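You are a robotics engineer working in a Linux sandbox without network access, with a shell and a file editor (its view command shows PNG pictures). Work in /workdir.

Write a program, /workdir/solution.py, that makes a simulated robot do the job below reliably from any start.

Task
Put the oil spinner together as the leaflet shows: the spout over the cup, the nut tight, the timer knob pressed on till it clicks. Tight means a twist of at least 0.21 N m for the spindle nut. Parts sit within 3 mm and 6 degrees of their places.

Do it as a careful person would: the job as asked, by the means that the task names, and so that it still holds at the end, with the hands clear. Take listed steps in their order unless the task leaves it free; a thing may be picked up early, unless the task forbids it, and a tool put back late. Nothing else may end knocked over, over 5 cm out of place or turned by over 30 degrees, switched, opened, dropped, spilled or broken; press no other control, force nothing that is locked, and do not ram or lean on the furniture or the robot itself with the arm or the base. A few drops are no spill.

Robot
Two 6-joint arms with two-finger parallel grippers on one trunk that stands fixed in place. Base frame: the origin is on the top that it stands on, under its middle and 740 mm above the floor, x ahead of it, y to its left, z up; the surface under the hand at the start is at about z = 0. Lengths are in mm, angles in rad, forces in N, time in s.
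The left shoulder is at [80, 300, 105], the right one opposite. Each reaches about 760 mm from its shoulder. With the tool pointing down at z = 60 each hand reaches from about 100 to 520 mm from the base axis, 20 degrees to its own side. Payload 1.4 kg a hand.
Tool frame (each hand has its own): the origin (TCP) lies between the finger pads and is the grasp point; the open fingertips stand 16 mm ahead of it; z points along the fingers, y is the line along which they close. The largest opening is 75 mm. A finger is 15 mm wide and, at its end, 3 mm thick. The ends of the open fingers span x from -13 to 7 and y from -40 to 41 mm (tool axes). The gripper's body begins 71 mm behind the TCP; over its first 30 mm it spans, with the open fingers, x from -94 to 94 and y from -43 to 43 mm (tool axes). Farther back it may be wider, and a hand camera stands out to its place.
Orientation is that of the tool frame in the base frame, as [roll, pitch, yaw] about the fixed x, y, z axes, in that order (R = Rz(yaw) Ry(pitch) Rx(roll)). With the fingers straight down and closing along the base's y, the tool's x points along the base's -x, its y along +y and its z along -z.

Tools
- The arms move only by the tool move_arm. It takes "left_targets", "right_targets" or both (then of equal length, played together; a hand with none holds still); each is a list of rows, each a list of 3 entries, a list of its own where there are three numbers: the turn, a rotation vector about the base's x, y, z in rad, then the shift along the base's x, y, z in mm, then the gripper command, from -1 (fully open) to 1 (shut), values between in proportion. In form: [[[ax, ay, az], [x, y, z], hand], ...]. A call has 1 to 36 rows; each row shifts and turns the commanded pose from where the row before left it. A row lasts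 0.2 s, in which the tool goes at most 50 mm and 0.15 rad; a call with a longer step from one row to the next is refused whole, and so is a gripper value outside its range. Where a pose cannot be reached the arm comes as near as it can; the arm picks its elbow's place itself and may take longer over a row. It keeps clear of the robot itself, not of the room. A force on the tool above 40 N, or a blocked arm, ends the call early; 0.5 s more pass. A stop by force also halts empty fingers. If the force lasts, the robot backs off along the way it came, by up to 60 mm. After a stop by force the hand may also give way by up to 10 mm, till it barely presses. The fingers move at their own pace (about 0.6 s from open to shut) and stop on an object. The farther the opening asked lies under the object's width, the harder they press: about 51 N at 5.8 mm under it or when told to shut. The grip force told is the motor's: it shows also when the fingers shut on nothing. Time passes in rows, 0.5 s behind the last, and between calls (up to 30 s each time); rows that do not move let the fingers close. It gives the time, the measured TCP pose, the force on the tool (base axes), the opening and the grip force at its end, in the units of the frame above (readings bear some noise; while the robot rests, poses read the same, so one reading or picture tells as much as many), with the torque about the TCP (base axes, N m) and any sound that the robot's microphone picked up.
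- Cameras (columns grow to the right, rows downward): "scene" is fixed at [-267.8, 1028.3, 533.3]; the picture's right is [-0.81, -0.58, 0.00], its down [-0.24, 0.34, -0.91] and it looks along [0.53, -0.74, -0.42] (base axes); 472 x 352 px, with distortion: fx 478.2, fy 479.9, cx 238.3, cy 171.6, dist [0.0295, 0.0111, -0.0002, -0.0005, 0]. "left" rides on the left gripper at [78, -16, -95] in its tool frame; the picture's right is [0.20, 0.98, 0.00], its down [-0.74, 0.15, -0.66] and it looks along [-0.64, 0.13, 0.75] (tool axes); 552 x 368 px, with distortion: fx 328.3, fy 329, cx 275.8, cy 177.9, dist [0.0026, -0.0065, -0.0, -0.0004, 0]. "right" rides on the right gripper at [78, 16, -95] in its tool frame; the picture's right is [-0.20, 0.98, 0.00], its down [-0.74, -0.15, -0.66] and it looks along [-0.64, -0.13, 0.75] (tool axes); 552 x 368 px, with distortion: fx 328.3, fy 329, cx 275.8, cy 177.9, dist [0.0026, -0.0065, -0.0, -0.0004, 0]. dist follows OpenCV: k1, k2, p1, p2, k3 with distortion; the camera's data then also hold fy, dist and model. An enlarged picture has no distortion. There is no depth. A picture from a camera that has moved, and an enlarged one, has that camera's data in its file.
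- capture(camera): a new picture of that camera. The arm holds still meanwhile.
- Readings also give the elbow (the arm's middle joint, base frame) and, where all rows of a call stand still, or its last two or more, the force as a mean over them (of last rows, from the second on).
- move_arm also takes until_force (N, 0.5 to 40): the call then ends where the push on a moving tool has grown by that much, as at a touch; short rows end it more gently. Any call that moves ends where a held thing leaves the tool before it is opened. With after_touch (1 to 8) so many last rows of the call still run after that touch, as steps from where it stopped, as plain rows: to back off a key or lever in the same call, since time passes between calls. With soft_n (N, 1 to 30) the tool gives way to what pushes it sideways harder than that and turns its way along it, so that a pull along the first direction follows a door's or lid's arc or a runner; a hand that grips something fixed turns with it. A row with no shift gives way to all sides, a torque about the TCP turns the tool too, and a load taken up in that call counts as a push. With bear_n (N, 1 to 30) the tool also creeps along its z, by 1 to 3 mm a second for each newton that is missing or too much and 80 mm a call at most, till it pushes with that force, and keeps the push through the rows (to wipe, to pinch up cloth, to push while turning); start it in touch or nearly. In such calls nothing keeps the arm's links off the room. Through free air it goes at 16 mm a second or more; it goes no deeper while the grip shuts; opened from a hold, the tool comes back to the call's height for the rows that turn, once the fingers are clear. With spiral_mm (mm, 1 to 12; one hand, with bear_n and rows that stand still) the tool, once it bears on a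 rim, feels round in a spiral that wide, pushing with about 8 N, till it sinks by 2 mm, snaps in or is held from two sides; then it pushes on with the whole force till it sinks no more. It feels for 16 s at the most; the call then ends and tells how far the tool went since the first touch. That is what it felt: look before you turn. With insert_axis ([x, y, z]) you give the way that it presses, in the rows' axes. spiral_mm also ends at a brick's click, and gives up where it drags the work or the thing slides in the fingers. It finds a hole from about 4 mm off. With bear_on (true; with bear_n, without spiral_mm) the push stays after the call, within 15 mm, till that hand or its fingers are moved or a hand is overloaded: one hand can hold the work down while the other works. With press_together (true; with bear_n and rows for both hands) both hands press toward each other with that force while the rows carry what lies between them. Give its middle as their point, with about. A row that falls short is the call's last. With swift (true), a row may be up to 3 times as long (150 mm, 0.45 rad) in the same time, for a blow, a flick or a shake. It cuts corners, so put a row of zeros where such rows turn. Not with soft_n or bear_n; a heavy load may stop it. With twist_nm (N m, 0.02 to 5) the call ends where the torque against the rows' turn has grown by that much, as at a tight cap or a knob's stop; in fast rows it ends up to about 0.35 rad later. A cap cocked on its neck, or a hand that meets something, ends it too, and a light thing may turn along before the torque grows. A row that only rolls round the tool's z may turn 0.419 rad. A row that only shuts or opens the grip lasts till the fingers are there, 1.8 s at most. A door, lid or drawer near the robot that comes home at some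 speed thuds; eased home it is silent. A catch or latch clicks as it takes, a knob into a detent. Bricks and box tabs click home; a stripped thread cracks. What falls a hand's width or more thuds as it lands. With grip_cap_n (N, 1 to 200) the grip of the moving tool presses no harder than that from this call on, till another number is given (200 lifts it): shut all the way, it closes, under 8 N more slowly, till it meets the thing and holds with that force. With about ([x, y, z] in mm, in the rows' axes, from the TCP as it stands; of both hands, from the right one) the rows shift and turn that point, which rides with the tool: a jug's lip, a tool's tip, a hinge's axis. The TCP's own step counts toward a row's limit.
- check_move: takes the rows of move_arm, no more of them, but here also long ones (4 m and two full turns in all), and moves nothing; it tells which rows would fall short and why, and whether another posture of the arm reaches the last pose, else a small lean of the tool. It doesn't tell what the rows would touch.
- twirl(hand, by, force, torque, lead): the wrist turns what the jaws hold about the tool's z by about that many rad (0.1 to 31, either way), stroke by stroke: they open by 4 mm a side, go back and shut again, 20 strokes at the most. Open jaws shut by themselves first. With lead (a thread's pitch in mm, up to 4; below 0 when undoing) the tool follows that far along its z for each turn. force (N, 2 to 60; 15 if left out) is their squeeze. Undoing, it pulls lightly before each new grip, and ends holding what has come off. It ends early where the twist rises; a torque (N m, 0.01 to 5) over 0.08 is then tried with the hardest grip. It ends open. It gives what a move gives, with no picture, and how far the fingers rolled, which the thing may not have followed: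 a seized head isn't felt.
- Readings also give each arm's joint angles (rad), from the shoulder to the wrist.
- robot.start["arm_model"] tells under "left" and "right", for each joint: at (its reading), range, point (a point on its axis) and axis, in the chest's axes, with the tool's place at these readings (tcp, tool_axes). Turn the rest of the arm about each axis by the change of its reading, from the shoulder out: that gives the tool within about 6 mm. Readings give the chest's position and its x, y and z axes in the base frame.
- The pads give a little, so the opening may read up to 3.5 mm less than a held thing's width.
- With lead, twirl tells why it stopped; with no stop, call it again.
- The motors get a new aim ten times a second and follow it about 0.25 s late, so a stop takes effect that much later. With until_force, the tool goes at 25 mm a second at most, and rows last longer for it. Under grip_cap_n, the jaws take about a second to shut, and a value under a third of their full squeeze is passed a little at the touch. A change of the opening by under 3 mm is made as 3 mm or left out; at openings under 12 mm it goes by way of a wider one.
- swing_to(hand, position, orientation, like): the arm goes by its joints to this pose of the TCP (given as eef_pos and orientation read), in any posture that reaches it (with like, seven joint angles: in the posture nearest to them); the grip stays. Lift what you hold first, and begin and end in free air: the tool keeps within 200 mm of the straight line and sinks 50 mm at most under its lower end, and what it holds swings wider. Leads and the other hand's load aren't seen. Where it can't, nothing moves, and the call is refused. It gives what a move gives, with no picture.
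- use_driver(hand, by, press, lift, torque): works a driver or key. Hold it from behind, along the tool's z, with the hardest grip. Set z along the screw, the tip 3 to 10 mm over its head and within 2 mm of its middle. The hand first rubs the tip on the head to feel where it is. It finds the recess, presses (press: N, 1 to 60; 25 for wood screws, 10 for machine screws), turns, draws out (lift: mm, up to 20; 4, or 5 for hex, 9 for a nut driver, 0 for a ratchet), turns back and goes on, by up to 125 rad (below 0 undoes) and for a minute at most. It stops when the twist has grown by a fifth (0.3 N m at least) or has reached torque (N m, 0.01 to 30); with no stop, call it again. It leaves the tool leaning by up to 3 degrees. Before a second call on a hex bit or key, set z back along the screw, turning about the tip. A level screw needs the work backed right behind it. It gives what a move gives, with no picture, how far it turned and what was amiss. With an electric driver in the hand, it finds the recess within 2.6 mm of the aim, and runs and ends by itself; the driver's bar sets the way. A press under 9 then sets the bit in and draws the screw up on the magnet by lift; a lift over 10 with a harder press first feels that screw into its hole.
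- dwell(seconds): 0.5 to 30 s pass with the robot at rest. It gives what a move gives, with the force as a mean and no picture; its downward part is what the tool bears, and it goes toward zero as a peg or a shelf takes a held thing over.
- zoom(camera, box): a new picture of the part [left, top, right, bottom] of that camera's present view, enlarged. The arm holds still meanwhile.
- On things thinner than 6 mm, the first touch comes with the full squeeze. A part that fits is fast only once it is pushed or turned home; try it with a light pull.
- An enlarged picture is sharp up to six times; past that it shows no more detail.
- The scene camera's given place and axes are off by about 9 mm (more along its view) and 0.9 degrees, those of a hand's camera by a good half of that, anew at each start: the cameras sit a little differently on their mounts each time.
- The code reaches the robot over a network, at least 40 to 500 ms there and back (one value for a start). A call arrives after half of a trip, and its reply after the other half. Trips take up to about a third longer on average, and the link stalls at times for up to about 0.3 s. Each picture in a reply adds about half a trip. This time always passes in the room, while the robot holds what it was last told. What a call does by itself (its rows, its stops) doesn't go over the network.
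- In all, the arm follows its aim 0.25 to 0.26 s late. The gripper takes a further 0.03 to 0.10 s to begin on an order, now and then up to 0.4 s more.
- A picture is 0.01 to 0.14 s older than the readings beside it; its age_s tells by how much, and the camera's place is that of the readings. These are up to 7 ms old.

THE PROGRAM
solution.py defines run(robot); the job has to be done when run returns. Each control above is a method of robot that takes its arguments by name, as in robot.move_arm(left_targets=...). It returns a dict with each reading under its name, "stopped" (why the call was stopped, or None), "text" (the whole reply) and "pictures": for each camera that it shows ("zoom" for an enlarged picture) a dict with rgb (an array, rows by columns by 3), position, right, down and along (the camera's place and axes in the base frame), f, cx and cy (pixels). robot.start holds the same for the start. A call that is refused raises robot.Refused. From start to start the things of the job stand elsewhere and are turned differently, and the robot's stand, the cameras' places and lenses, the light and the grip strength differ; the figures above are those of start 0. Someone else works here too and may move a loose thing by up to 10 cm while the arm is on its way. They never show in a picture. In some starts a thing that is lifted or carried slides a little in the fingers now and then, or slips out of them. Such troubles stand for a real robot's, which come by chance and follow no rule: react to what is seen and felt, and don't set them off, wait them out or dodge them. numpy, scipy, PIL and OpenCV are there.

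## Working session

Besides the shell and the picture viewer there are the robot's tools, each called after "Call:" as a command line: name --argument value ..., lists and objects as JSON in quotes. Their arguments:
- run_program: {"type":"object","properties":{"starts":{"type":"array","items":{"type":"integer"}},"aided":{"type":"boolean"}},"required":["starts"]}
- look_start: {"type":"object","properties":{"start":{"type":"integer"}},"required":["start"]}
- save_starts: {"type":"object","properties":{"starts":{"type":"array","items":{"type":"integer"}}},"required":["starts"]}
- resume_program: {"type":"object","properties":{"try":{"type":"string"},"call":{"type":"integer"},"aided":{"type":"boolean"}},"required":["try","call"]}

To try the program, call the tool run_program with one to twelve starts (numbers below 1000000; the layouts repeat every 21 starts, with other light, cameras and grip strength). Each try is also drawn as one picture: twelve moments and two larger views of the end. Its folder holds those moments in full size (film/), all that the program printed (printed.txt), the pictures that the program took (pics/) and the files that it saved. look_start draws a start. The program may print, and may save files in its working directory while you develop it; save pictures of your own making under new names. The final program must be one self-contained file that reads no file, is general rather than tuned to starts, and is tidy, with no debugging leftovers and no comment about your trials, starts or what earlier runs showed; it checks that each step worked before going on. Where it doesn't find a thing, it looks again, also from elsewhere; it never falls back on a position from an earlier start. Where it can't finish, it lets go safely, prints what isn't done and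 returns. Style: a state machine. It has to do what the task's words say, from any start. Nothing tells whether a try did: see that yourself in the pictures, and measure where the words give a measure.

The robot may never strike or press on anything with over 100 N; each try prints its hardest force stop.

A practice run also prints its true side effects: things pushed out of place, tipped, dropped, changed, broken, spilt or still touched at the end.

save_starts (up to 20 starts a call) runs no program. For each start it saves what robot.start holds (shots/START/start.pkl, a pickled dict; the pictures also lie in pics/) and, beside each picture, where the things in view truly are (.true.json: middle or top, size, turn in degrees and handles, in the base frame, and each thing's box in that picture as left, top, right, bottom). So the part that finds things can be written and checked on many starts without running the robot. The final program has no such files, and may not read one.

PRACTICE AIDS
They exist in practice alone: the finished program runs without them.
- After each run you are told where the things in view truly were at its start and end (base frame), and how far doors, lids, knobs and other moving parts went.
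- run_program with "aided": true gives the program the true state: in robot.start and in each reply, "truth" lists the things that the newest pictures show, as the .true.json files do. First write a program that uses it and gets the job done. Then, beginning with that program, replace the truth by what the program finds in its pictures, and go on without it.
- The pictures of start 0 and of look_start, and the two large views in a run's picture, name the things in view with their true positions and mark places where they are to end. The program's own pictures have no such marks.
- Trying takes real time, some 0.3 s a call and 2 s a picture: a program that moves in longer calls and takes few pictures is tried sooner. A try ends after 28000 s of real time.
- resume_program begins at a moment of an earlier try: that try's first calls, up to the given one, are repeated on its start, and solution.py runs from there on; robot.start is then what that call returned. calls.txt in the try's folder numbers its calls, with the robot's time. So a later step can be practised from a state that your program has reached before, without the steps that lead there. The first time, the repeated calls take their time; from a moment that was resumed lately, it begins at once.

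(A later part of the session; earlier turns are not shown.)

```bash
cd /workdir; cat dev/a_core.py dev/b_shapes.py | cut -c1-170
```

```text
"""Assembles the oil spinner: cup, drum, seal, hub, basket, nut, lid, timer knob.

The hand cameras fit shape models to edges. One Kalman filter holds the places of
the parts together with the arms' joint and camera errors, so that every picture
also calibrates the arm that took it. Lengths are in mm, angles in rad.
"""
import re
from dataclasses import dataclass, field
from itertools import islice

import cv2
import numpy as np
from scipy.ndimage import gaussian_filter1d, maximum_filter, maximum_filter1d
from scipy.spatial import ConvexHull
from scipy.spatial.transform import Rotation

PI = np.pi
DEG = PI / 180
UP = np.array([0.0, 0.0, 1.0])
HANDS = ("left", "right")
SIDE = {"left": 1, "right": -1}
OTHER = {"left": "right", "right": "left"}


# ---------------------------------------------------------------- geometry

def turn(axis, angle):
    """Rotation(s) about the x (0), y (1) or z (2) axis."""
    angle = np.asarray(angle, float)
    i, j = (axis + 1) % 3, (axis + 2) % 3
    rot = np.zeros(angle.shape + (3, 3))
    rot[..., axis, axis] = 1
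    rot[..., i, i] = rot[..., j, j] = np.cos(angle)
    rot[..., j, i] = np.sin(angle)
    rot[..., i, j] = -rot[..., j, i]
    return rot


def frame(position=(0, 0, 0), rot=np.eye(3)):
    position, rot = np.asarray(position, float), np.asarray(rot, float)
    pose = np.zeros(np.broadcast_shapes(position.shape[:-1], rot.shape[:-2]) + (4, 4))
    pose[..., :3, :3], pose[..., :3, 3], pose[..., 3, 3] = rot, position, 1
    return pose


def inverse(pose):
    return np.linalg.inv(pose)


def apply(pose, points):
    """Points (n, 3) carried by one pose, or by each of many."""
    return np.asarray(points, float) @ np.swapaxes(pose[..., :3, :3], -1, -2) + pose[..., None, :3, 3]


def from_twist(twist):
    return frame(twist[..., :3], Rotation.from_rotvec(twist[..., 3:]).as_matrix())


def to_twist(pose):
    return np.concatenate([pose[..., :3, 3], Rotation.from_matrix(pose[..., :3, :3]).as_rotvec()], -1)


def shifted(pose, shift):
    return frame(pose[..., :3, 3] + shift, pose[..., :3, :3])


def turned_about(pose, point, angle):
    """The pose turned about the vertical through a point."""
    rot = turn(2, angle)
    return frame(point - rot @ point, rot) @ pose


def wrap(angle):
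    return (angle + PI) % (2 * PI) - PI


def yaw_of(pose):
    return np.arctan2(pose[1, 0], pose[0, 0])


def tilt_of(pose):
    return np.arccos(np.clip(pose[..., 2, 2], -1, 1))


def spread(shift, angle):
    return np.concatenate([np.broadcast_to(shift, 3), np.broadcast_to(angle, 3) * DEG])


# ---------------------------------------------------------------- the arms

TOOL_DOWN = np.diag([-1.0, 1.0, -1.0])
UPPER_ARM = 264.0
FOREARM = np.array([245.0, 0.0, 60.0])
STRAIGHT = np.arctan2(FOREARM[2], FOREARM[0])
WRIST = 74.0
WRIST_TO_TCP = np.array([44.0, 0.0, 166.25])
JOINT_LOW = np.array([-2.5, -1.536, 0.42, -1.536, -1.35, -2.059])
JOINT_HIGH = np.array([2.5, 2.059, 3.0, 1.536, 1.35, 2.059])
FULL_GAP = 75.0


def root(hand):
    return np.array([60.0, 300.0 * SIDE[hand], 105.0])


def attitude(heading, lean):
    """Tool axes with level jaws, the fingers leaning from the vertical towards the heading."""
    return turn(2, heading) @ turn(1, -np.asarray(lean)) @ TOOL_DOWN


def chain(hand, q):
    """The tool's pose and the arm's joints (shoulder, elbow, wrist, wrist middle)."""
    q = np.moveaxis(np.asarray(q, float), -1, 0)
    plane = turn(2, q[0])
    shoulder = root(hand) + 20 * plane[..., 0]
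    elbow = shoulder + UPPER_ARM * (plane @ turn(1, q[1]))[..., 2]
    wrist = elbow + plane @ turn(1, q[1] + q[2] - PI / 2) @ FOREARM
    rot = plane @ turn(1, q[1] + q[2] + q[3] - PI)
    middle = wrist - WRIST * rot[..., 2]
    rot = rot @ turn(0, q[4]) @ turn(2, q[5]) @ TOOL_DOWN
    return frame(middle + rot @ WRIST_TO_TCP, rot), (shoulder, elbow, wrist, middle)


def forward(hand, q):
    return chain(hand, q)[0]


def solve(hand, pose):
    """Joint angles for tool pose(s), elbow up; a pose out of reach gives a stretched arm."""
    rot = pose[..., :3, :3]
    middle = pose[..., :3, 3] - rot @ WRIST_TO_TCP - root(hand)
    swing = np.arctan2(middle[..., 1], middle[..., 0])
    m = turn(2, -swing) @ rot @ TOOL_DOWN
    pitch = np.arctan2(m[..., 0, 2], m[..., 2, 2])
    out = np.hypot(middle[..., 0], middle[..., 1]) - 20 + WRIST * np.sin(pitch)
    up = middle[..., 2] + WRIST * np.cos(pitch)
    span, fore = np.hypot(out, up), np.linalg.norm(FOREARM)
    corner = np.arccos(np.clip((UPPER_ARM ** 2 + span ** 2 - fore ** 2) / (2 * UPPER_ARM * span), -1, 1))
    lift = PI / 2 - np.arctan2(up, out) - corner
    slope = np.arctan2(up - UPPER_ARM * np.cos(lift), out - UPPER_ARM * np.sin(lift))
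    bend = STRAIGHT - slope + PI / 2 - lift
    bend = np.where(span < UPPER_ARM + fore, bend, 0.0)
    return np.stack([swing, lift, bend, wrap(pitch + PI - lift - bend),
                     np.arcsin(np.clip(-m[..., 1, 2], -1, 1)), np.arctan2(m[..., 1, 0], m[..., 1, 1])], -1)


def home(hand):
    """The joint angles at which an arm waits."""
    return solve(hand, frame([230, 370 * SIDE[hand], 420], attitude(0.4 * SIDE[hand], 72 * DEG)))


def joint_room(q):
    """How far joint angles are from their limits; of a nearly straight arm, 130 mm of reach count as 1 rad."""
    reach = np.cos((JOINT_LOW[2] - STRAIGHT) / 2) - np.cos((q[..., 2] - STRAIGHT) / 2)
    return np.minimum(np.minimum(q - JOINT_LOW, JOINT_HIGH - q).min(-1), 4 * reach)


def gravity_torques(hand, q, load):
    """Rough torques (N m) that the arm's weight and a load (kg, place in the tool) put on the joints."""
    tool, (shoulder, elbow, wrist, middle) = chain(hand, q)
    masses = [(1.4, (shoulder + elbow) / 2, 1), (1.0, (elbow + wrist) / 2, 2), (0.8, middle, 3),
              (0.7, apply(tool, [[-40, 0, -90]])[..., 0, :], 5), (load[0], apply(tool, [load[1]])[..., 0, :], 5)]
    plane = turn(2, q[..., 0])
    side_axis = (plane @ turn(1, q[..., 1:4].sum(-1) - PI))[..., 0]
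    joints = [(shoulder, plane[..., 1]), (elbow, plane[..., 1]), (wrist, plane[..., 1]),
              (middle, side_axis), (middle, -tool[..., :3, 2])]
    torques = np.zeros(q.shape)
    for index, (point, axis) in enumerate(joints, 1):
        arm = sum(mass * (place - point) for mass, place, last in masses if last >= index)
        torques[..., index] = 0.00981 * (arm[..., 0] * axis[..., 1] - arm[..., 1] * axis[..., 0])
    return torques


# ---------------------------------------------------------------- shapes

HOVER = 8.0


@dataclass
class Piece:
    """A convex piece whose outline, between two heights, shows as an edge."""
    points: np.ndarray
    colour: str = ""
    samples: int = 48
    slack: float = 0.25
    heights: tuple = (-np.inf, np.inf)


@dataclass
class Shape:
    """A part: its edges, its bulk as upright cylinders (x, y, radius, low, high, wall), its grip and its seat.

    entry is the height at which it meets the spinner, fall how far it may slide down the spindle
    by itself, play how well it must line up (mm sideways, degrees of tilt, degrees of turn), and
    fallen the tilts at which it can come to rest once it has tipped over.
    """
    pieces: list
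    solids: list
    radius: float
    height: float
    colour: str = ""
    mass: float = 0.02
    grip_height: float = 0.0
    grip_width: float = 0.0
    squeeze: float = 25.0
    lean: float = 25.0
    most_tilt: float = 35.0
    seat: tuple = (0, 0, 0)
    entry: float = 0.0
    fall: float = 0.0
    play: tuple = (1.2, 2.0, 12.0)
    fallen: tuple = ()
    skin: np.ndarray = field(init=False)
    opaque: list = None

    def __post_init__(self):
        self.opaque = self.opaque or self.solids
        self.hover = self.entry - self.seat[2] + HOVER
        self.footprint = max(radius for x, y, radius, *_ in self.solids if x == y == 0)
        self.skin = np.vstack([lathe((radius, low), (radius, (low + high) / 2), (radius, high), at=(x, y),
                                     steps=int(6 + radius / 4)) for x, y, radius, low, high, _ in self.solids])


def lathe(*profile, at=(0, 0), steps=64):
    angles = np.linspace(0, 2 * PI, steps, endpoint=False)
    return np.vstack([np.column_stack([at[0] + r * np.cos(angles), at[1] + r * np.sin(angles), np.full(steps, z)])
                      for r, z in profile])


def fillet(radius, height, size):
    return [(radius - size + size * np.cos(a), height - size + size * np.sin(a)) for a in np.linspace(0, PI / 2, 5)]


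def block(xs, ys, zs):
    return np.array([[x, y, z] for x in xs for y in ys for z in zs], float)


def washer(radius, height, bevel, colour):
    body = lathe((radius - bevel, 0), (radius, bevel), (radius, height - bevel), (radius - bevel, height))
    return [Piece(body, colour, 70), Piece(lathe((6.9, height)), "", 16)]


BOARD = 8.0
SPINDLE_TOP = 222.0
TIMER_X = 116.8
RING_X = -130.0
TIMER_BOX = np.vstack([lathe((3.3, 6), *fillet(3.3, 55.1, 3.3), at=(x, y), steps=16)
                       for x in (73, 142) for y in (-26.8, 26.8)])
SPOUT = Piece(np.vstack([lathe((5.8, 0), steps=20)[:, ::-1] + end for end in ([88.7, 0, 9.6], [128.3, 0, 8.6])]),
              "", 34, 0.3)
PRONG = np.vstack([block((-96.1, -91.4), (7.6, 12.6), (70, 96.9)), block((-96.1, -91.4), (11, 12.6), [102.9])])
LID_KNOB = [(0, 0, 15.6, 46.8, 60, 0), (0, 0, 11.8, 34, 46.8, 0)]
SHAPES = {
    "base": Shape(
        [Piece(lathe((90.2, 8), *fillet(90.2, 84.3, 9)), "blue", 90, 0.4),
         Piece(TIMER_BOX, "blue", 50, 0.4),
         Piece(lathe((4.7, 109), (4.7, 204), steps=24), "", 50, 0.25, (111, 202)),
         Piece(lathe((3.7, 204), (3.7, 220), (2.7, SPINDLE_TOP), steps=24), "", 24, 0.25, (206, np.inf)),
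         Piece(lathe((15.1, 85), (15.1, 104.4), (10.5, 109)), "", 20, 0.4),
         Piece(lathe((3, 55), (3, 67.5), (2, 69), at=(TIMER_X, 0), steps=24), "", 14, 0.25, (56, np.inf))]
        + [Piece(PRONG * [1, side, 1], "black", 14, 0.4, (84, np.inf)) for side in (1, -1)],
        [(0, 0, 90.2, 6, 78, 0), (0, 0, 84, 78, 84.5, 0), (0, 0, 15, 84, 107, 0), (0, 0, 4.5, 107, SPINDLE_TOP, 0),
         (TIMER_X, 0, 3, 55, 69, 0), (RING_X, 0, 32, 0, 15, 3), (-94, -10, 3.2, 70, 103, 0), (-94, 10, 3.2, 70, 103, 0)]
        + [(x, y, 17, 0, 55, 0) for x in (95, 113, 131) for y in (-15, 15)]
        + [(x, 0, radius, 0, 5, 0) for x, radius in ((-120, 58), (0, 105), (105, 55))],
        90.5, 80, "blue"),
    "cup": Shape(
        [Piece(lathe((25.4, 0), (26.4, 1), (28, 56)), "yellow", 70), Piece(lathe((26.4, 56)), "", 40)],
        [(0, 0, 27.2, 0, 56, 2)], 28, 56, "yellow",
        grip_height=42, grip_width=55, squeeze=9, seat=(RING_X, 0, 8), entry=16, play=(1.0, 2.0, 12.0), fallen=(90,)),
    "drum": Shape(
        [Piece(lathe((90, 126.5), (89, 128)), "", 80, 0.3), Piece(lathe((86, 127)), "", 80, 0.3),
         Piece(lathe((85.8, 0), (89, 3.2), (89, 120)), "", 70, 0.4, (-1, 118)), Piece(lathe((19.4, 16.8)), "", 16, 0.5)],
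        [(0, 0, 89, 0, 128, 3), (0, 0, 87, 0, 2, 0), (0, 0, 19.5, 0, 17, 3)]
        + [(x, 0, 6, 3, 15, 0) for x in (98, 110, 122)],
        88, 128, "steel", mass=0.35, grip_height=108, grip_width=3, squeeze=200, lean=52, most_tilt=14,
        seat=(0, 0, 85), entry=SPINDLE_TOP, play=(1.3, 0.9, 0.6)),
    "seal": Shape(washer(22, 12, 1.5, "red"), [(0, 0, 22, 0, 12, 0)], 21, 12, "red",
                  grip_height=10.5, grip_width=44, squeeze=14, seat=(0, 0, 109), entry=SPINDLE_TOP, fall=55),
    "hub": Shape(washer(27, 16, 0.8, "brass"), [(0, 0, 27, 0, 16, 0)], 26.5, 16, "brass", mass=0.2,
                 grip_height=11.5, grip_width=54, squeeze=30, seat=(0, 0, 121), entry=SPINDLE_TOP, fall=45),
    "basket": Shape(
        [Piece(lathe((75, 68.5), (74, 70)), "", 80, 0.3), Piece(lathe((72.4, 69)), "", 80, 0.3),
         Piece(lathe((10.7, 3), (10.7, 70)), "", 40, 0.3, (10, np.inf)), Piece(lathe((5.6, 69)), "black", 14, 0.4),
         Piece(lathe((74.4, 0), (74.4, 66)), "", 40, 0.8, (4, 64))],
        [(0, 0, 75, 0, 70, 2.5), (0, 0, 73, 0, 2, 0), (0, 0, 10.7, 0, 70, 0)], 73.7, 70, "steel", mass=0.2,
        grip_height=54, grip_width=21.4, squeeze=35, seat=(0, 0, 137), entry=SPINDLE_TOP, play=(0.9, 1.0, 12.0)),
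    "nut": Shape(
        [Piece(lathe((15.2, 9.9), (15.8, 10.5), (15.8, 23.4), (15.2, 24)), "black", 60),
         Piece(lathe((7.8, 0), (7.8, 9.9)), "black", 24), Piece(lathe((4.2, 24)), "", 12)],
        [(0, 0, 16, 10, 24, 0), (0, 0, 7.8, 0, 10, 0)], 15.5, 24, "black",
        grip_height=19, grip_width=32, squeeze=22, lean=32, most_tilt=60,
        seat=(0, 0, 207), entry=SPINDLE_TOP, play=(0.7, 1.5, 12.0), fallen=(52, 90)),
    "lid": Shape(
        [Piece(lathe((14.6, 46.8), (15.6, 47.8), *fillet(15.6, 60, 2)), "black", 44),
         Piece(lathe((11.8, 34), (11.8, 46.8)), "black", 16, 0.4), Piece(lathe((92, 7.3), (92, 9.3)), "", 100, 0.4),
         Piece(lathe((86, 10), (45.5, 33.3)), "", 100, 0.4, (14, np.inf))],
        LID_KNOB + [(0, 0, 92, 7, 11, 0), (0, 0, 84.5, 0, 16, 0), (0, 0, 70, 16, 25, 0), (0, 0, 52, 25, 33.5, 0)],
        15, 60, "black", mass=0.12,
        grip_height=55, grip_width=31, squeeze=30, lean=35, seat=(0, 0, 205.5), entry=213,
        play=(0.9, 1.0, 12.0), opaque=LID_KNOB),
    "knob": Shape(
        [Piece(lathe((15, 0), (15, 12), (13.2, 20), (12, 21)), "white", 60),
         Piece(lathe((12.7, 20.5)), "white", 30, 0.7)], [(0, 0, 15, 0, 21, 0)],
        13.5, 21, "white", grip_height=13, grip_width=30, squeeze=200, lean=0, most_tilt=80,
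        seat=(TIMER_X, 0, 60.5), entry=69, play=(0.6, 1.5, 8.0), fallen=(90,)),
}
ORDER = ("cup", "drum", "seal", "hub", "basket", "nut", "lid", "knob")

# A finger, from its inner face outwards: height along the tool, reach along -x, thickness.
FINGER_LEVELS = [(16, -6, 3.5), (7, -14, 5), (-4, -25, 7.5), (-15, -38, 12), (-27, -54, 17), (-36, -72, 22),
                 (-43, -96, 27), (-57, -96, 28), (-70, -94, 22)]
FINGER = np.vstack([block(np.linspace(6.5, reach, int((6.5 - reach) / 11) + 2), (1, thickness), [z])
                    for z, reach, thickness in FINGER_LEVELS])
FINGER_PLANES = np.unique(ConvexHull(FINGER).equations.round(5), axis=0)
HOUSING = block(np.linspace(-94, 6, 7), np.linspace(-43, 43, 6), (-71, -88))
HOUSING_PLANES = np.unique(ConvexHull(np.vstack([HOUSING, block((-75, -13), (-31, 31), [-200])])).equations.round(5),
                           axis=0)
TIP = np.vstack([block((5.4, -5.3), (1.1, 2.7), [16]), block((6.4, -6.3), (1.1, 3.7), [15]),
                 block((6.5, -23.1), (1.1, 7), [-4])])
FINGERTIPS = [Piece((TIP + [0, FULL_GAP / 2, 0]) * [1, side, 1], "black", 50, 0.2, (-2, np.inf)) for side in (1, -1)]
PAD = np.array([0.0, 0.0, 10.0])
FINGER_END = np.array([0.0, 0.0, 16.0])
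```

```bash
cd /workdir; cat dev/c_world.py; cd runs; grep -h "CHECK" 022_*/log.txt | sort | cut -c1-150; 
```

```text
# ---------------------------------------------------------------- what is known of the world

ARM_DOUBT = np.concatenate([np.array([0.6, 0.8, 0.8, 3.0, 1.6, 2.4]) * DEG, np.array([0, 0.1, 0.15, 0.3, 0.4, 0.4]) * DEG,
                            np.array([0.12, 0.15, 0.15, 0.25, 0.25, 0.25]) * DEG, spread([3, 3, 6], 0.5),
                            spread(2.5, [0.4, 0.8, 0.1])])
OFFSETS, FLEX, WANDER, MOUNT, STAND = (slice(k, k + 6) for k in range(0, 30, 6))
LEAFLET_X = 535.0


class World:
    """A Kalman filter over both arms' errors and the poses of the parts.

    An arm's true joints are its readings plus fixed offsets, flex under gravity and a
    slowly wandering rest; the arm as a whole also stands a little off. A part's pose is
    kept relative to what carries it: the table (None), the spinner's base or a hand.
    """

    def __init__(self, mounts, joints):
        self.mounts, self.joints, self.first_joints = mounts, dict(joints), joints
        self.slots = {hand: slice(30 * i, 30 * i + 30) for i, hand in enumerate(HANDS)}
        self.slots.update({name: slice(60 + 6 * i, 66 + 6 * i) for i, name in enumerate(SHAPES)})
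        self.gap = dict.fromkeys(HANDS, FULL_GAP)
        self.daring = 0.0
        self.forget()

    def forget(self):
        """Starts afresh, with nothing seen."""
        self.state = np.zeros(60 + 6 * len(SHAPES))
        self.covariance = np.diag(np.concatenate([ARM_DOUBT, ARM_DOUBT, np.zeros(6 * len(SHAPES))]) ** 2)
        self.poses, self.carrier = {}, {}
        self.evidence = dict.fromkeys(SHAPES, 0.0)

    def sure(self, name):
        return self.evidence[name] >= 1

    @property
    def unexplored(self):
        """The height up to which there may be things that have not been located."""
        tops = [SHAPES[name].skin[:, 2].max() for name in SHAPES if not self.sure(name) and not self.carrier.get(name)]
        return max(tops + [41.0]) + 14

    def held(self, hand):
        return next((name for name in self.poses if self.carrier[name] == hand), None)

    def load(self, hand):
        name = self.held(hand)
        if name is None:
            return 0.0, np.zeros(3)
        return SHAPES[name].mass, apply(self.poses[name], [UP * SHAPES[name].height / 3])[0]

    def joint_errors(self, hand, q, state=None):
        arm = (self.state if state is None else state)[..., self.slots[hand]]
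        return arm[..., OFFSETS] + arm[..., FLEX] * gravity_torques(hand, q, self.load(hand)) + arm[..., WANDER]

    def stand(self, hand, state=None):
        """How the whole arm is displaced. In its first posture the TCP is about where it reads."""
        arm, first = (self.state if state is None else state)[..., self.slots[hand]], self.first_joints[hand]
        offset = forward(hand, first + arm[..., OFFSETS])[..., :3, 3]
        return frame(forward(hand, first)[:3, 3]) @ from_twist(arm[..., STAND]) @ frame(-offset)

    def forward(self, hand, q, state=None):
        """The tool's true pose at some joint readings."""
        return self.stand(hand, state) @ forward(hand, q + self.joint_errors(hand, q, state))

    def solve(self, hand, pose):
        """The joint readings at which the tool truly has some pose(s)."""
        q = solve(hand, inverse(self.stand(hand)) @ pose)
        return q - self.joint_errors(hand, q - self.state[self.slots[hand]][OFFSETS])

    def tool(self, hand, state=None):
        return self.forward(hand, self.joints[hand], state)

    def links(self, hand):
        centres, radii = link_spheres(hand, self.joints[hand] + self.joint_errors(hand, self.joints[hand]))
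        return apply(self.stand(hand), centres), radii

    def mount(self, hand, state=None):
        return self.mounts[hand] @ from_twist((self.state if state is None else state)[..., self.slots[hand]][..., MOUNT])

    def camera(self, hand, state=None):
        return self.tool(hand, state) @ self.mount(hand, state)

    def pose(self, name, state=None):
        if name in HANDS:
            return self.tool(name, state)
        pose = self.poses[name] if state is None else self.poses[name] @ from_twist(state[..., self.slots[name]])
        return pose if self.carrier[name] is None else self.pose(self.carrier[name], state) @ pose

    def position(self, name):
        return self.pose(name)[:3, 3]

    def read(self, hand, joints, gap):
        """Takes new readings; the farther the arm went, the less its wandering error stays the same."""
        travel = np.linalg.norm(joints - self.joints[hand])
        kept = np.exp(-travel / 1.0 - (0.01 if travel > 0.004 else 0))
        index = np.arange(len(self.state))[self.slots[hand]][WANDER]
        self.state[index] *= kept
        self.covariance[index] *= kept
        self.covariance[:, index] *= kept
        self.covariance[index, index] += (1 - kept ** 2) * ARM_DOUBT[WANDER] ** 2
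        self.joints[hand], self.gap[hand] = joints, gap

    def put(self, name, pose, doubt, carrier=None):
        """Starts a part's estimate afresh from a pose in the base frame."""
        slot = self.slots[name]
        self.poses[name] = pose if carrier is None else inverse(self.pose(carrier)) @ pose
        self.carrier[name] = carrier
        self.covariance[slot], self.covariance[:, slot] = 0, 0
        self.covariance[slot, slot] = np.diag(doubt ** 2)

    def hand_over(self, name, carrier):
        """Gives a part another carrier, keeping what is known of its pose."""
        states = self.state + 1e-5 * np.vstack([np.zeros(len(self.state)), np.eye(len(self.state))])
        poses = self.pose(name, states)
        if carrier:
            poses = inverse(self.pose(carrier, states)) @ poses
        change = np.eye(len(self.state))
        change[self.slots[name]] = to_twist(inverse(poses[0]) @ poses[1:]).T / 1e-5
        self.covariance = change @ self.covariance @ change.T
        self.poses[name], self.carrier[name] = poses[0], carrier

    def loosen(self, name, covariance):
        self.covariance[self.slots[name], self.slots[name]] += covariance

    def spin(self, name, angle, doubt):
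        """Turns a part about its own axis, with some new doubt of that turn."""
        change = np.eye(len(self.state))
        change[self.slots[name], self.slots[name]] = np.kron(np.eye(2), turn(2, -angle))
        self.covariance = change @ self.covariance @ change.T
        self.poses[name] = self.poses[name] @ frame(rot=turn(2, angle))
        self.loosen(name, np.diag([0, 0, 0, 0, 0, doubt ** 2]))

    def about_pads(self, name, doubt):
        """The covariance that a held part's pose gets from sliding and turning between the pads (tool axes)."""
        back = inverse(self.poses[name])
        lever = np.kron(np.eye(2), back[:3, :3])
        lever[:3, 3:] = np.cross(apply(back, [PAD])[0], back[:3, :3].T).T
        return lever @ np.diag(doubt ** 2) @ lever.T

    def snapshot(self):
        return self.state.copy(), self.covariance.copy(), dict(self.poses), dict(self.carrier)

    def restore(self, snapshot):
        self.state, self.covariance, self.poses, self.carrier = (item.copy() for item in snapshot)

    def linearise(self, viewer, name, state):
        """A thing's pose in a hand's camera or in a part's frame, and how its twist changes with the state."""
        step = 1e-5
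        states = state + step * np.vstack([np.zeros(len(state)), np.eye(len(state))])
        poses = inverse((self.camera if viewer in HANDS else self.pose)(viewer, states)) @ self.pose(name, states)
        return poses[0], to_twist(inverse(poses[0]) @ poses[1:]).T / step

    def expect(self, viewer, name):
        pose, jacobian = self.linearise(viewer, name, self.state)
        return pose, jacobian @ self.covariance @ jacobian.T + np.diag(spread(0.1, 0.03) ** 2)

    def update(self, hand, name, fit):
        change = np.zeros(len(self.state))
        for _ in range(3):
            pose, jacobian = self.linearise(hand, name, self.state + change)
            twist = to_twist(inverse(fit.pose) @ pose) - jacobian @ change
            cross = self.covariance @ jacobian.T
            gain = cross @ np.linalg.inv(np.eye(6) + fit.information @ jacobian @ cross)
            change = gain @ (fit.vector - fit.information @ twist)
        self.state += change
        self.covariance -= gain @ fit.information @ cross.T
        self.covariance = (self.covariance + self.covariance.T) / 2
        for part in self.poses:
            self.poses[part] = self.poses[part] @ from_twist(self.state[self.slots[part]])
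        self.state[60:] = 0

    def hidden(self, eye, points, ignore=(), hands=HANDS):
        """Which points (base frame) the parts and the arms hide from an eye."""
        result = np.zeros(np.broadcast_shapes(eye.shape, points.shape)[:-1], bool)
        for name in self.poses:
            if name not in ignore:
                back = inverse(self.pose(name))
                result |= behind_solids(apply(back, eye), apply(back, points), SHAPES[name].opaque)
        for hand in hands:
            back = inverse(self.tool(hand))
            result |= behind_gripper(apply(back, eye), apply(back, points), self.gap[hand], 1.5)
            centres, radii = self.links(hand)
            result |= behind_spheres(eye, points, centres[4:], 0.7 * radii[4:])
        return result

    def clearance(self, hand, q, gap=None, held=None, ignore=(), floor=BOARD, finger_floor=None):
        """The least distance from the arm, at each row of joint angles, to anything around it.

        held is a (name, pose in the tool) pair. floor is the height below which things may lie.
        An arm that is to be ignored is taken to wait at its home. The robot keeps clear of its
        own body anyway, so that may be taken to be slimmer by the world's daring.
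        """
        q = q + self.joint_errors(hand, q)
        points, radii, tool_count = arm_spheres(hand, q, self.gap[hand] if gap is None else gap, self.mounts[hand])
        if held:
            skin = apply(forward(hand, q) @ held[1], SHAPES[held[0]].skin).astype(np.float32)
            points = np.concatenate([skin, points], 1)
            radii = np.concatenate([np.zeros(skin.shape[1], np.float32), radii])
            tool_count += skin.shape[1]
        shoulder, elbow = chain(hand, q)[1][:2]
        upper = np.stack([shoulder + share * (elbow - shoulder) for share in (0, 0.25, 0.5)], 1)
        own = np.linalg.norm(points[:, :tool_count:2, None] - upper[:, None], axis=-1).min(-1) - 54
        foot = (foot_distance(points[:, :tool_count]) - radii[:tool_count]).min(1)
        points = apply(self.stand(hand), points)
        x, y, z = np.moveaxis(points, -1, 0)
        floor = np.where(radii > 0, floor, floor if finger_floor is None else finger_floor)
        spinner_y = self.position("base")[1] if "base" in self.poses else 0.0
        leaflet = np.maximum(np.maximum((LEAFLET_X + 0.58 * z - x) * 0.86, abs(y - spinner_y) - 250), z - 270)
        pole = np.hypot(x + np.maximum(z - 60, 0) * 0.15, y) - 55
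        least = (np.minimum(np.minimum(z - floor, 730 - x), np.minimum(leaflet, pole)) - radii).min(1)
        for name in self.poses:
            if name not in ignore and self.carrier[name] != hand:
                local = apply(inverse(self.pose(name)).astype(np.float32), points)
                least = np.minimum(least, solid_distance(local, radii, SHAPES[name].solids))
        other = link_spheres(OTHER[hand], home(OTHER[hand])) if OTHER[hand] in ignore else self.links(OTHER[hand])
        least = np.minimum(least, sphere_distance(points[:, ::2], radii[::2], *other) - 20)
        return np.minimum(least, np.minimum(foot, (own - radii[:tool_count:2]).min(1)) + self.daring)


def solid_distance(points, radii, solids):
    least = np.full(len(points), 1e3)
    reach = max(np.hypot(x, y) + radius for x, y, radius, *_ in solids)
    near = (np.hypot(points[..., 0], points[..., 1]) < reach + radii + 40) & (points[..., 2] < SPINDLE_TOP + radii + 40)
    if near.any():
        rows, columns = np.nonzero(near)
        px, py, pz = points[near].T
        distance = np.full(len(rows), 1e3)
        for x, y, radius, low, high, wall in solids:
            out = np.hypot(px - x, py - y) - radius
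            out = np.maximum(out, -out - wall) if wall else out
            over = np.maximum(low - pz, pz - high)
            gap = np.hypot(np.maximum(out, 0), np.maximum(over, 0)) + np.minimum(np.maximum(out, over), 0)
            distance = np.minimum(distance, gap)
        np.minimum.at(least, rows, distance - radii[columns])
    return least


def foot_distance(points):
    """The distance to the nearer of the boxes that the robot keeps free round the arms' feet."""
    out = np.stack([abs(points[..., 0] - 66) - 41, abs(abs(points[..., 1]) - 300) - 114, points[..., 2] - 57], -1)
    return np.linalg.norm(out.clip(0), axis=-1) + out.max(-1).clip(None, 0)


def sphere_distance(points, radii, centres, sizes):
    squares = (points ** 2).sum(-1)[..., None] - 2 * points @ centres.T + (centres ** 2).sum(-1)
    return ((np.sqrt(np.maximum(squares, 0)) - sizes).min(-1) - radii).min(-1)


def link_spheres(hand, q):
    """A few large spheres that cover a whole arm."""
    tool, (shoulder, elbow, wrist, middle) = chain(hand, q)
    gripper = apply(tool, [[0, -30, -8], [0, 30, -8], [-45, -25, -62], [-45, 25, -62], [-44, 0, -125],
                           [80, 0, -100], [30, 0, -110]])
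    links = [shoulder - 70 * UP, middle] + [a + share * (b - a) for a, b in ((shoulder, elbow), (elbow, wrist))
                                            for share in (0.1, 0.4, 0.7, 1.0)]
    return np.vstack([gripper, links]), np.array([30, 30, 62, 62, 50, 34, 25, 60, 70] + [55] * 8)


def gripper_spheres(gap, mount):
    """Points with radii on the gripper and its camera, in the tool's frame."""
    camera = mount[:3, 3] - 6 * mount[:3, 2]
    stalk = [camera + share * (np.array([-18, 0, -118]) - camera) for share in np.linspace(0.15, 0.9, 7)]
    fingers = [(FINGER + [0, gap / 2, 0]) * [1, side, 1] for side in (1, -1)]
    motors = [[-44, 0, -108], [-44, 0, -135], [-44, 0, -166], [-85, 0, -103]]
    points = np.vstack([camera, stalk, motors, *fingers, HOUSING])
    radii = np.zeros(len(points))
    radii[:12] = [14] + [7] * 7 + [32, 32, 36, 20]
    return points, radii


def arm_spheres(hand, q, gap, mount):
    """Points with radii on the gripper and the outer links, for rows of joint angles."""
    tool, (_, elbow, wrist, middle) = chain(hand, q)
    local, radii = gripper_spheres(gap, mount)
    outward = (turn(2, q[:, 0]) @ turn(1, q[:, 1:4].sum(-1) - PI))[..., 0]
    links = [middle + 55 * outward, middle + 80 * outward, (wrist + middle) / 2]
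    links += [wrist + share * (elbow - wrist) for share in (0, 0.2, 0.4, 0.6, 0.8)]
    points = np.concatenate([apply(tool, local), np.stack(links, 1)], 1)
    return points.astype(np.float32), np.concatenate([radii, [38, 38, 40] + [48] * 5]).astype(np.float32), len(local)
CHECK basket {'base', 'basket', 'drum', 'cup', 'spout'} [ 1.   0.5 -0.5  0.3 -1.5 -0.1]
CHECK basket {'base', 'basket', 'drum', 'cup'} [ 0.1 -0.3 -1.5 -1.  -0.4  0.6]
CHECK basket {'base', 'basket', 'drum', 'spout', 'cup'} [ 0.5 -1.  -2.4 -0.6  0.9  0.1]
CHECK basket {'base', 'cup', 'basket', 'spout', 'drum'} [ 1.5 -1.8 -1.5  0.2  0.1 -0.5]
CHECK basket {'basket', 'base', 'drum', 'cup'} [-0.  -2.1 -2.6  0.3  0.  -0.5]
CHECK basket {'basket', 'base', 'drum'} [ 0.4 -2.9 -7.   1.2  2.5  1.1]
CHECK basket {'basket', 'drum', 'base'} [ 0.1 -0.4 -2.3  0.2  0.4  0.3]
CHECK basket {'drum', 'basket', 'base'} [ 0.4 -1.3 -2.9  0.4  0.2  1.7]
CHECK basket {'drum', 'cup', 'base', 'basket'} [ 0.3 -2.  -2.3  0.2 -0.1  0.4]
CHECK basket {'knob', 'cup', 'basket', 'drum', 'base'} [-0.4  0.4 -2.3 -0.6  0.7 -0.6]
CHECK basket {'lid', 'spout', 'drum', 'basket', 'base', 'cup'} [ 0.3 -1.3 -2.6 -0.2  0.8  0.8]
CHECK cup {'base', 'cup'} [ 0.4 -0.4  1.  -0.6 -0.3 -0.4]
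CHECK cup {'base', 'cup'} [ 0.8 -1.   0.9 -0.4  0.3  0. ]
CHECK cup {'base', 'cup'} [-0.3  0.3  1.2 -0.   0.5  0.1]
CHECK cup {'base', 'cup'} [-1.5 -0.8  1.5 -0.9  0.9  0.4]
CHECK cup {'base', 'seal', 'cup'} [-1.  -1.7 -0.9 -0.4 -0.1 -0.3]
CHECK cup {'cup', 'base'} [ 2.3  1.8 -1.1  0.3 -0.1 -0.2]
CHECK cup {'cup', 'base'} [-0.  -1.2 -1.3  1.8  0.9  0.4]
CHECK cup {'cup', 'base'} [-0.5  1.9 -1.3 -0.2 -0.1 -0.3]
CHECK cup {'cup', 'base'} [-0.5 -0.4  1.  -0.   0.5 -0.3]
CHECK cup {'cup', 'base'} [-0.9 -0.9 -1.3  0.7 -0.7  0.3]
CHECK cup {'cup', 'base'} [-1.  -0.9 -0.2  0.3 -0.5  0.5]
CHECK cup {'cup', 'seal', 'hub', 'base'} [ 1.2 -0.3 -0.8  0.2 -0.   0.4]
CHECK drum {'base', 'cup', 'drum', 'spout'} [ 0.1 -1.8 -2.5  0.3 -0.8  0.5]
CHECK drum {'base', 'cup', 'lid', 'spout', 'drum'} [ 3.  -0.7  1.   0.5 -0.6  0.3]
CHECK drum {'base', 'drum', 'spout', 'knob', 'cup'} [-0.7  0.3 -1.8 -0.4 -0.5 -0.6]
CHECK drum {'base', 'hub', 'drum', 'cup', 'lid', 'seal', 'spout'} [ 0.5  0.  -3.2 -0.4 -0.9 -0.4]
CHECK drum {'base', 'knob', 'drum', 'cup', 'spout', 'lid'} [-0.2  0.9 -3.2  0.2 -0.4 -0.5]
CHECK drum {'cup', 'base', 'spout', 'drum'} [ 0.9  1.8 -3.7  1.5 -1.2  4. ]
CHECK drum {'cup', 'basket', 'base', 'drum', 'spout'} [ 0.1 -0.3 -0.7  0.  -0.3  0.5]
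CHECK drum {'cup', 'lid', 'spout', 'base', 'basket', 'drum'} [ 0.1  0.3 -0.7  0.3 -0.4 -0.5]
CHECK drum {'cup', 'lid', 'spout', 'drum', 'base'} [ 1.3  1.1 -2.9  1.1 -1.8 -1.4]
CHECK drum {'knob', 'hub', 'spout', 'cup', 'drum', 'base', 'lid'} [-0.8  0.4 -1.9  0.5  0.3 -0.2]
CHECK drum {'knob', 'spout', 'drum', 'base', 'cup'} [ 1.1 -1.1 -2.1  0.  -0.5 -0.1]
CHECK drum {'spout', 'cup', 'basket', 'knob', 'drum', 'base'} [ 0.7  0.4 -0.8  0.1 -0.4 -0.7]
CHECK hub {'base', 'cup', 'drum', 'hub'} [-0.4 -0.7 -2.4  0.5 -0.3 -0.2]
CHECK hub {'base', 'drum', 'hub', 'spout'} [ 0.4  0.3 -1.6 -0.6  0.4 -0.1]
CHECK hub {'base', 'hub', 'drum', 'seal'} [-0.2  1.2 -2.3 -0.1  0.4  0.2]
CHECK hub {'base', 'hub', 'drum'} [-1.3  1.1 -3.2 -0.7 -0.8  0.3]
CHECK hub {'base', 'spout', 'drum', 'cup', 'hub'} [-0.9  1.3 -3.  -0.8  0.2  0.2]
CHECK hub {'drum', 'base', 'hub'} [ 0.4  0.7 -1.7 -0.6  0.1  0.3]
CHECK hub {'drum', 'base', 'hub'} [-0.3  1.  -1.6 -0.6 -0.1  0. ]
CHECK hub {'drum', 'hub', 'base'} [-0.3  0.9 -2.  -0.4  0.5 -0.1]
CHECK hub {'hub', 'drum', 'base', 'seal'} [ 0.3 -1.  -3.2 -0.8 -0.5 -0.1]
CHECK hub {'hub', 'spout', 'base', 'drum'} [-2.3  0.6 -2.7  0.4  0.1 -0.1]
CHECK hub {'spout', 'hub', 'base', 'drum'} [ 0.5  2.  -3.1 -1.   0.2 -0.5]
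CHECK knob {'base', 'knob', 'drum'} [ 0.4  2.   2.6 -0.5  0.5 -0. ]
CHECK knob {'base', 'knob', 'drum'} [-1.3  1.8  2.6 -1.7 -0.5 -0. ]
CHECK knob {'base', 'knob', 'drum'} [-1.4  1.4  1.9 -1.7 -0.8  0.1]
CHECK knob {'base', 'lid', 'knob', 'drum'} [-0.2 -1.3  3.4 -0.1 -0.  -0.1]
CHECK knob {'drum', 'base', 'knob'} [1.3 1.1 1.8 0.3 1.  0. ]
CHECK knob {'drum', 'knob', 'base'} [-0.1 -1.9  0.3  1.6 -1.5 -0.1]
CHECK knob {'knob', 'base', 'drum'} [-0.8  1.4  1.9 -0.  -1.3 -0.1]
CHECK knob {'knob', 'base', 'drum'} [-2.8 -0.9  3.2 -0.3 -1.6  0.1]
CHECK knob {'knob', 'drum', 'base', 'lid'} [-0.  -1.6 -0.2  2.1 -0.1 -0. ]
CHECK knob {'knob', 'drum', 'base'} [ 2.1  0.3  3.5  0.9 -0.2 -0. ]
CHECK knob {'knob', 'lid', 'base', 'drum'} [ 1.2  1.   2.2  0.   0.2 -0. ]
CHECK lid {'cup', 'drum', 'lid'} [-1.6  2.5 -0.   1.8  0.6  0.2]
CHECK lid {'drum', 'lid', 'basket'} [ 2.2 -1.9 -1.2 -0.5 -0.4  0.1]
CHECK lid {'drum', 'lid'} [ 1.4  0.4 -2.6 -0.5 -1.4  0.2]
CHECK lid {'drum', 'lid'} [-0.9  0.3 -2.1  1.6  1.9 -0.3]
CHECK lid {'drum', 'lid'} [-0.9 -2.7  0.5 -0.2 -1.5  0. ]
CHECK lid {'drum', 'lid'} [-1.5 -0.3 -3.2  1.4  1.4  0.5]
CHECK lid {'drum', 'lid'} [-1.9 -0.7 -1.   0.4 -1.3 -0.4]
CHECK lid {'lid', 'drum'} [ 0.9  1.6 -1.4  0.3 -1.4  0.4]
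CHECK lid {'lid', 'drum'} [-0.1  0.4 -1.4 -0.7 -1.   0.5]
CHECK lid {'lid', 'drum'} [-0.5 -0.4  0.5  0.3 -1.2  0.2]
CHECK lid {'lid', 'drum'} [-2.9  2.   0.5 -0.1 -1.2 -0.1]
CHECK nut {'basket', 'drum', 'nut'} [-0.2 -1.6 -1.3 -3.3  1.5 -0. ]
CHECK nut {'basket', 'nut', 'drum'} [ 0.   0.9 -0.  -0.6 -0.   0.1]
CHECK nut {'basket', 'nut', 'drum'} [-0.3 -2.2 -1.4 -2.6  2.3  0.1]
CHECK nut {'basket', 'nut', 'drum'} [-0.4  0.5 -0.7 -0.5  0.  -0.2]
CHECK nut {'drum', 'basket', 'nut'} [ 1.4  0.5  0.1 -1.4  0.7 -0.5]
CHECK nut {'drum', 'lid', 'basket', 'nut'} [-0.6  0.8 -1.5  1.2  0.8  0.1]
CHECK nut {'drum', 'nut', 'basket'} [-1.   1.2 -0.4 -0.5  0.4 -0. ]
CHECK nut {'lid', 'drum', 'nut', 'basket'} [-0.5  0.2 -2.4 -0.1  2.6 -0. ]
CHECK nut {'nut', 'basket', 'drum'} [ 0.5  0.7 -0.5 -0.4 -0.2  0.1]
CHECK nut {'nut', 'basket', 'drum'} [ 0.9  0.7 -0.5 -0.4  0.8 -0.2]
CHECK nut {'nut', 'spout', 'drum', 'cup', 'basket'} [ 0.7 -0.5 -1.7 -0.9 -2.4 -0.1]
CHECK seal {'base', 'drum', 'seal', 'spout'} [-0.4  0.2 -0.5 -0.1 -0.6  0. ]
CHECK seal {'base', 'drum', 'seal'} [ 0.2 -0.6 -0.5 -0.6 -0.2  0.2]
CHECK seal {'base', 'drum', 'seal'} [ 0.3 -0.6 -1.6 -2.5 -4.5  1.5]
CHECK seal {'base', 'drum', 'seal'} [ 0.4 -0.6 -1.6 -2.4 -4.   1.6]
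CHECK seal {'base', 'seal', 'drum', 'spout'} [ 0.2 -0.3 -0.6 -0.9 -1.2  0.3]
CHECK seal {'base', 'seal', 'drum'} [ 0.1  0.2 -0.8  0.1 -0.2 -0. ]
CHECK seal {'drum', 'base', 'seal'} [ 0.  -0.7  0.5  0.2  0.7 -0.2]
CHECK seal {'drum', 'base', 'seal'} [ 0.1  0.2  0.1 -0.7  0.4  0.2]
CHECK seal {'drum', 'seal', 'base'} [-1.2  0.7  0.9 -0.4 -2.2 -0.2]
CHECK seal {'drum', 'seal', 'base'} [-1.6 -0.   0.3 -2.2 -4.1  0.2]
CHECK seal {'seal', 'base', 'drum'} [ 1.  -0.  -1.4  0.2  1.5  0.1]
CHECK seal {'seal', 'base', 'drum'} [-1.  -0.3 -0.2 -0.1 -1.4  0.1]
CHECK seal {'spout', 'base', 'seal', 'drum'} [-0.2 -0.3 -0.6 -0.5 -0.9 -0.1]
CHECK seal {'spout', 'drum', 'base', 'seal'} [ 0.6 -0.2 -1.3  0.   1.5 -0.2]
```

```bash
cd /workdir; sed -n 318,350p dev/f_task.py; grep -n "LOG(" dev/{a_core,b_shapes,b_vision,c_world,d_motion,e_eyes,e_plan,f_task}.py | cut -c1-170; cd runs; for d in 021_* 022_*; do echo "-- $d"; awk '/== enter lid/,/== check lid/' $d/log.txt | grep -E "^(entered|descend)" | cut -c1-120; done
```

```text
        if "knob" not in self.eyes.look(arm.hand) and "knob" not in self.observe() or not self.over_seat():
            self.lose("it is not on its shaft")
        arm.line(tips(14))
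        self.eyes.look(arm.hand)
        arm.settle(tips(8), spread(2, 5))
        arm.touching = True
        arm.line(shifted(arm.tool, -7 * UP), 5)
        self.push_home(FINGER_END, HARDEST_PUSH)
        arm.line(tips(14), 10)
        arm.touching = False
        arm.withdraw()
        if not self.fast:
            raise Trouble("it does not click")
        return self.check

    def check(self):
        """Makes sure that the part sits in its place."""
        name, world, eyes = self.part, self.world, self.eyes
        shape = SHAPES[name]
        seat = frame(shape.seat, self.goal[:3, :3])
        world.put(name, world.pose("base") @ shifted(seat, 4 * UP * (not self.fast)), spread([2, 2, 4], 2.5), "base")
        points = apply(world.pose(name), lathe((shape.radius, shape.height + 2), steps=12))
        wanted, seen, slopes = {name}, set(), (35, 80)
        if name == "drum":
            points, wanted, slopes = np.vstack([points[::2], self.spout_points()]), {name, "spout"}, (15, 65)
        for attempt, hand in enumerate((self.plan.hand, OTHER[self.plan.hand], self.plan.hand)):
            if attempt:
                self.arms[OTHER[hand]].park()
            if eyes.view(hand, points, (200 + shape.radius, 340 + shape.radius), slopes) is not None:
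                seen |= eyes.look(hand, points, 60)
            miss = to_twist(inverse(seat) @ world.poses[name])
            LOG("CHECK", name, seen, miss * DG)
            right = (np.linalg.norm(miss[:2]) < 5 and -8 < miss[2] < (5.5 if self.fast else 12)
dev/d_motion.py:190:            LOG("  settle", miss * tolerance * DG)
dev/d_motion.py:308:        LOG("anchor", (self.joints - self.command) / DEG)
dev/f_task.py:221:            LOG("entered", self.miss(edge) * DG)
dev/f_task.py:239:            LOG("lowered", rise, self.miss(rise) * DG, FORCE(arm))
dev/f_task.py:249:        LOG("stroke", self.plan.hand, lean / DEG, first / DEG, last / DEG)
dev/f_task.py:279:            LOG("turn", stroke, firm, stopped, f"{turned / DEG:.0f}", self.miss(0)[:3], FORCE(arm), offset(arm.tool, grips(heading())) * DG, TRUTH("nut"
dev/f_task.py:349:            LOG("CHECK", name, seen, miss * DG)
dev/f_task.py:437:        LOG("gap", self.arm.gap, self.arm.reply[self.arm.hand + "_gripper_force"])
dev/f_task.py:496:                    LOG("push", force, self.miss(0) * DG, FORCE(arm))
dev/f_task.py:533:        LOG("spout views", [(round(s, 2), round(a / DEG)) for s, a in options])
dev/f_task.py:591:        LOG("doubt", np.sqrt(np.diag(covariance)) * DG)
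dev/f_task.py:603:            LOG("align", self.miss(rise) * DG, f"{doubt:.1f}", sorted(seen & {self.part, "base", "spout"}))
dev/f_task.py:614:        LOG("descend", rise, self.miss(rise) * DG, FORCE(self.arm))
dev/f_task.py:623:            LOG("touch", step, f"lag {lag:.1f}", self.miss(0) * DG, FORCE(self.arm))
-- 021_start20
descend -1.5 [-0.8  0.5  0.6  0.1  0.9 -2.3] F[0.2 0.7 1.1] T[-1.  4.  2.]
entered [-1.8  0.7 -8.7  0.1  1.  -2.2]
-- 021_start23
descend -1.5 [-0.4 -0.9  5.6 -0.2  0.8  1. ] F[2.6 2.6 1.2] T[-8.  1. -1.]
entered [ 1.1 -0.7 -2.9 -0.   0.6  1.7]
descend -1.5 [-1.7 -2.2  7.9 -1.2  0.8  0.6] F[0.7 3.6 1.5] T[-4. -1. -2.]
entered [-1.7 -2.1 -1.1 -1.2  0.8  1.1]
descend -1.5 [-1.7 -1.1  3.7 -0.7  0.4 -1.3] F[0.6 2.6 1. ] T[-3.  3. -1.]
entered [-0.8 -0.6 -6.2 -0.3  0.1 -1.3]
-- 021_start27
descend -1.5 [ 0.2  0.2  3.3 -0.   0.7 -0.8] F[2.7 3.  0.9] T[-7.  5.  1.]
entered [ 0.5 -0.2 -5.9 -0.1  0.7 -1. ]
-- 021_start28
descend -1.5 [-0.4  1.2  3.3 -0.1  1.   0.5] F[0.8 2.  1.9] T[0. 2. 1.]
entered [-1.4  1.4 -6.8  0.1  0.9  0.5]
-- 021_start34
-- 021_start36
-- 021_start38
descend -1.5 [-0.  -1.1  1.1 -0.4 -0.1 -0.3] F[1.6 1.7 1.8] T[-2. -2.  1.]
entered [-0.1 -1.7 -7.7 -0.4  0.1 -0.3]
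-- 022_start24
-- 022_start26
descend -1.5 [ 0.5  1.   3.4  1.  -0.3  1.1] F[1.  1.1 2.2] T[-3. 10.  3.]
entered [ 0.2  0.6 -6.2  0.8 -0.3  1. ]
-- 022_start29
descend -1.5 [ 2.2  0.9  4.7  1.1 -0.6 -0.8] F[0.5 0.1 2.2] T[0. 8. 0.]
entered [-3.4 -0.3 -4.2 -0.8  3.2  0.8]
-- 022_start34
descend -1.5 [-0.6  1.2  2.7  0.7  0.4  0.5] F[1.8 1.7 1.8] T[ 0.  0. -2.]
entered [-0.9  2.5 -7.5  0.8  0.3  0.7]
-- 022_start35
descend -1.5 [-1.6 -1.1  2.5  0.2  0.2 -0.1] F[0.6 0.1 1.6] T[-2.  1. -2.]
entered [-1.7 -1.1 -6.5  0.2  0.2  0.1]
-- 022_start36
descend -1.5 [ 0.8  1.   5.   0.8 -0.7 -0.8] F[0.8 1.9 1.7] T[ 0. -3. -2.]
entered [ 0.4  0.1 -3.8  0.6 -0.6 -0.3]
-- 022_start39
descend -1.5 [-2.  -2.2  7.5 -1.6  1.7 -1.8] F[1.8 1.4 2.7] T[-8. -8.  1.]
entered [-2.6 -2.8 -1.5 -1.7  1.8 -1.5]
descend -1.5 [ 0.1  1.9  7.3 -1.1  1.  -3.5] F[1.1 1.  3.1] T[-15.  -7.  -3.]
entered [ 0.   1.8 -2.  -1.1  1.  -4. ]
descend -1.5 [ 1.5  2.2  2.5 -0.2 -0.3 -5.5] F[0.9 1.4 2.3] T[-6. -4.  0.]
entered [ 1.   2.4 -6.9 -0.1 -0.2 -5.6]
-- 022_start40
descend -1.5 [-0.4  1.1  1.6  0.3  0.2 -1.6] F[1.5 2.1 2. ] T[-3.  7. -2.]
entered [-0.8  0.3 -7.3  0.2  0.2 -1.4]
-- 022_start41
descend -1.5 [-1.3  1.5  1.8 -0.1  0.4  0.7] F[1.2 0.9 0.4] T[-1.  4.  1.]
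entered [-1.3  1.7 -7.  -0.1  0.5  1.3]
-- 022_start42
descend -1.5 [-0.3  0.1  1.7  0.3 -0.6 -1. ] F[1.5 2.3 1.2] T[-3.  1.  5.]
entered [ 0.1 -0.5 -7.3  0.2 -0.5 -1.7]
-- 022_start43
descend -1.5 [-0.7  0.4  4.8  0.8  0.4  2.5] F[1.5 2.1 1.6] T[-7.  8.  1.]
entered [-0.4  1.3 -5.   0.9  0.3  2.9]
-- 022_start52
descend -1.5 [ 1.2  0.2  2.4  0.  -0.4  1.7] F[0.5 1.3 0.9] T[-1.  1.  2.]
entered [ 2.2  0.4 -7.9 -0.1 -0.4  2.5]
```

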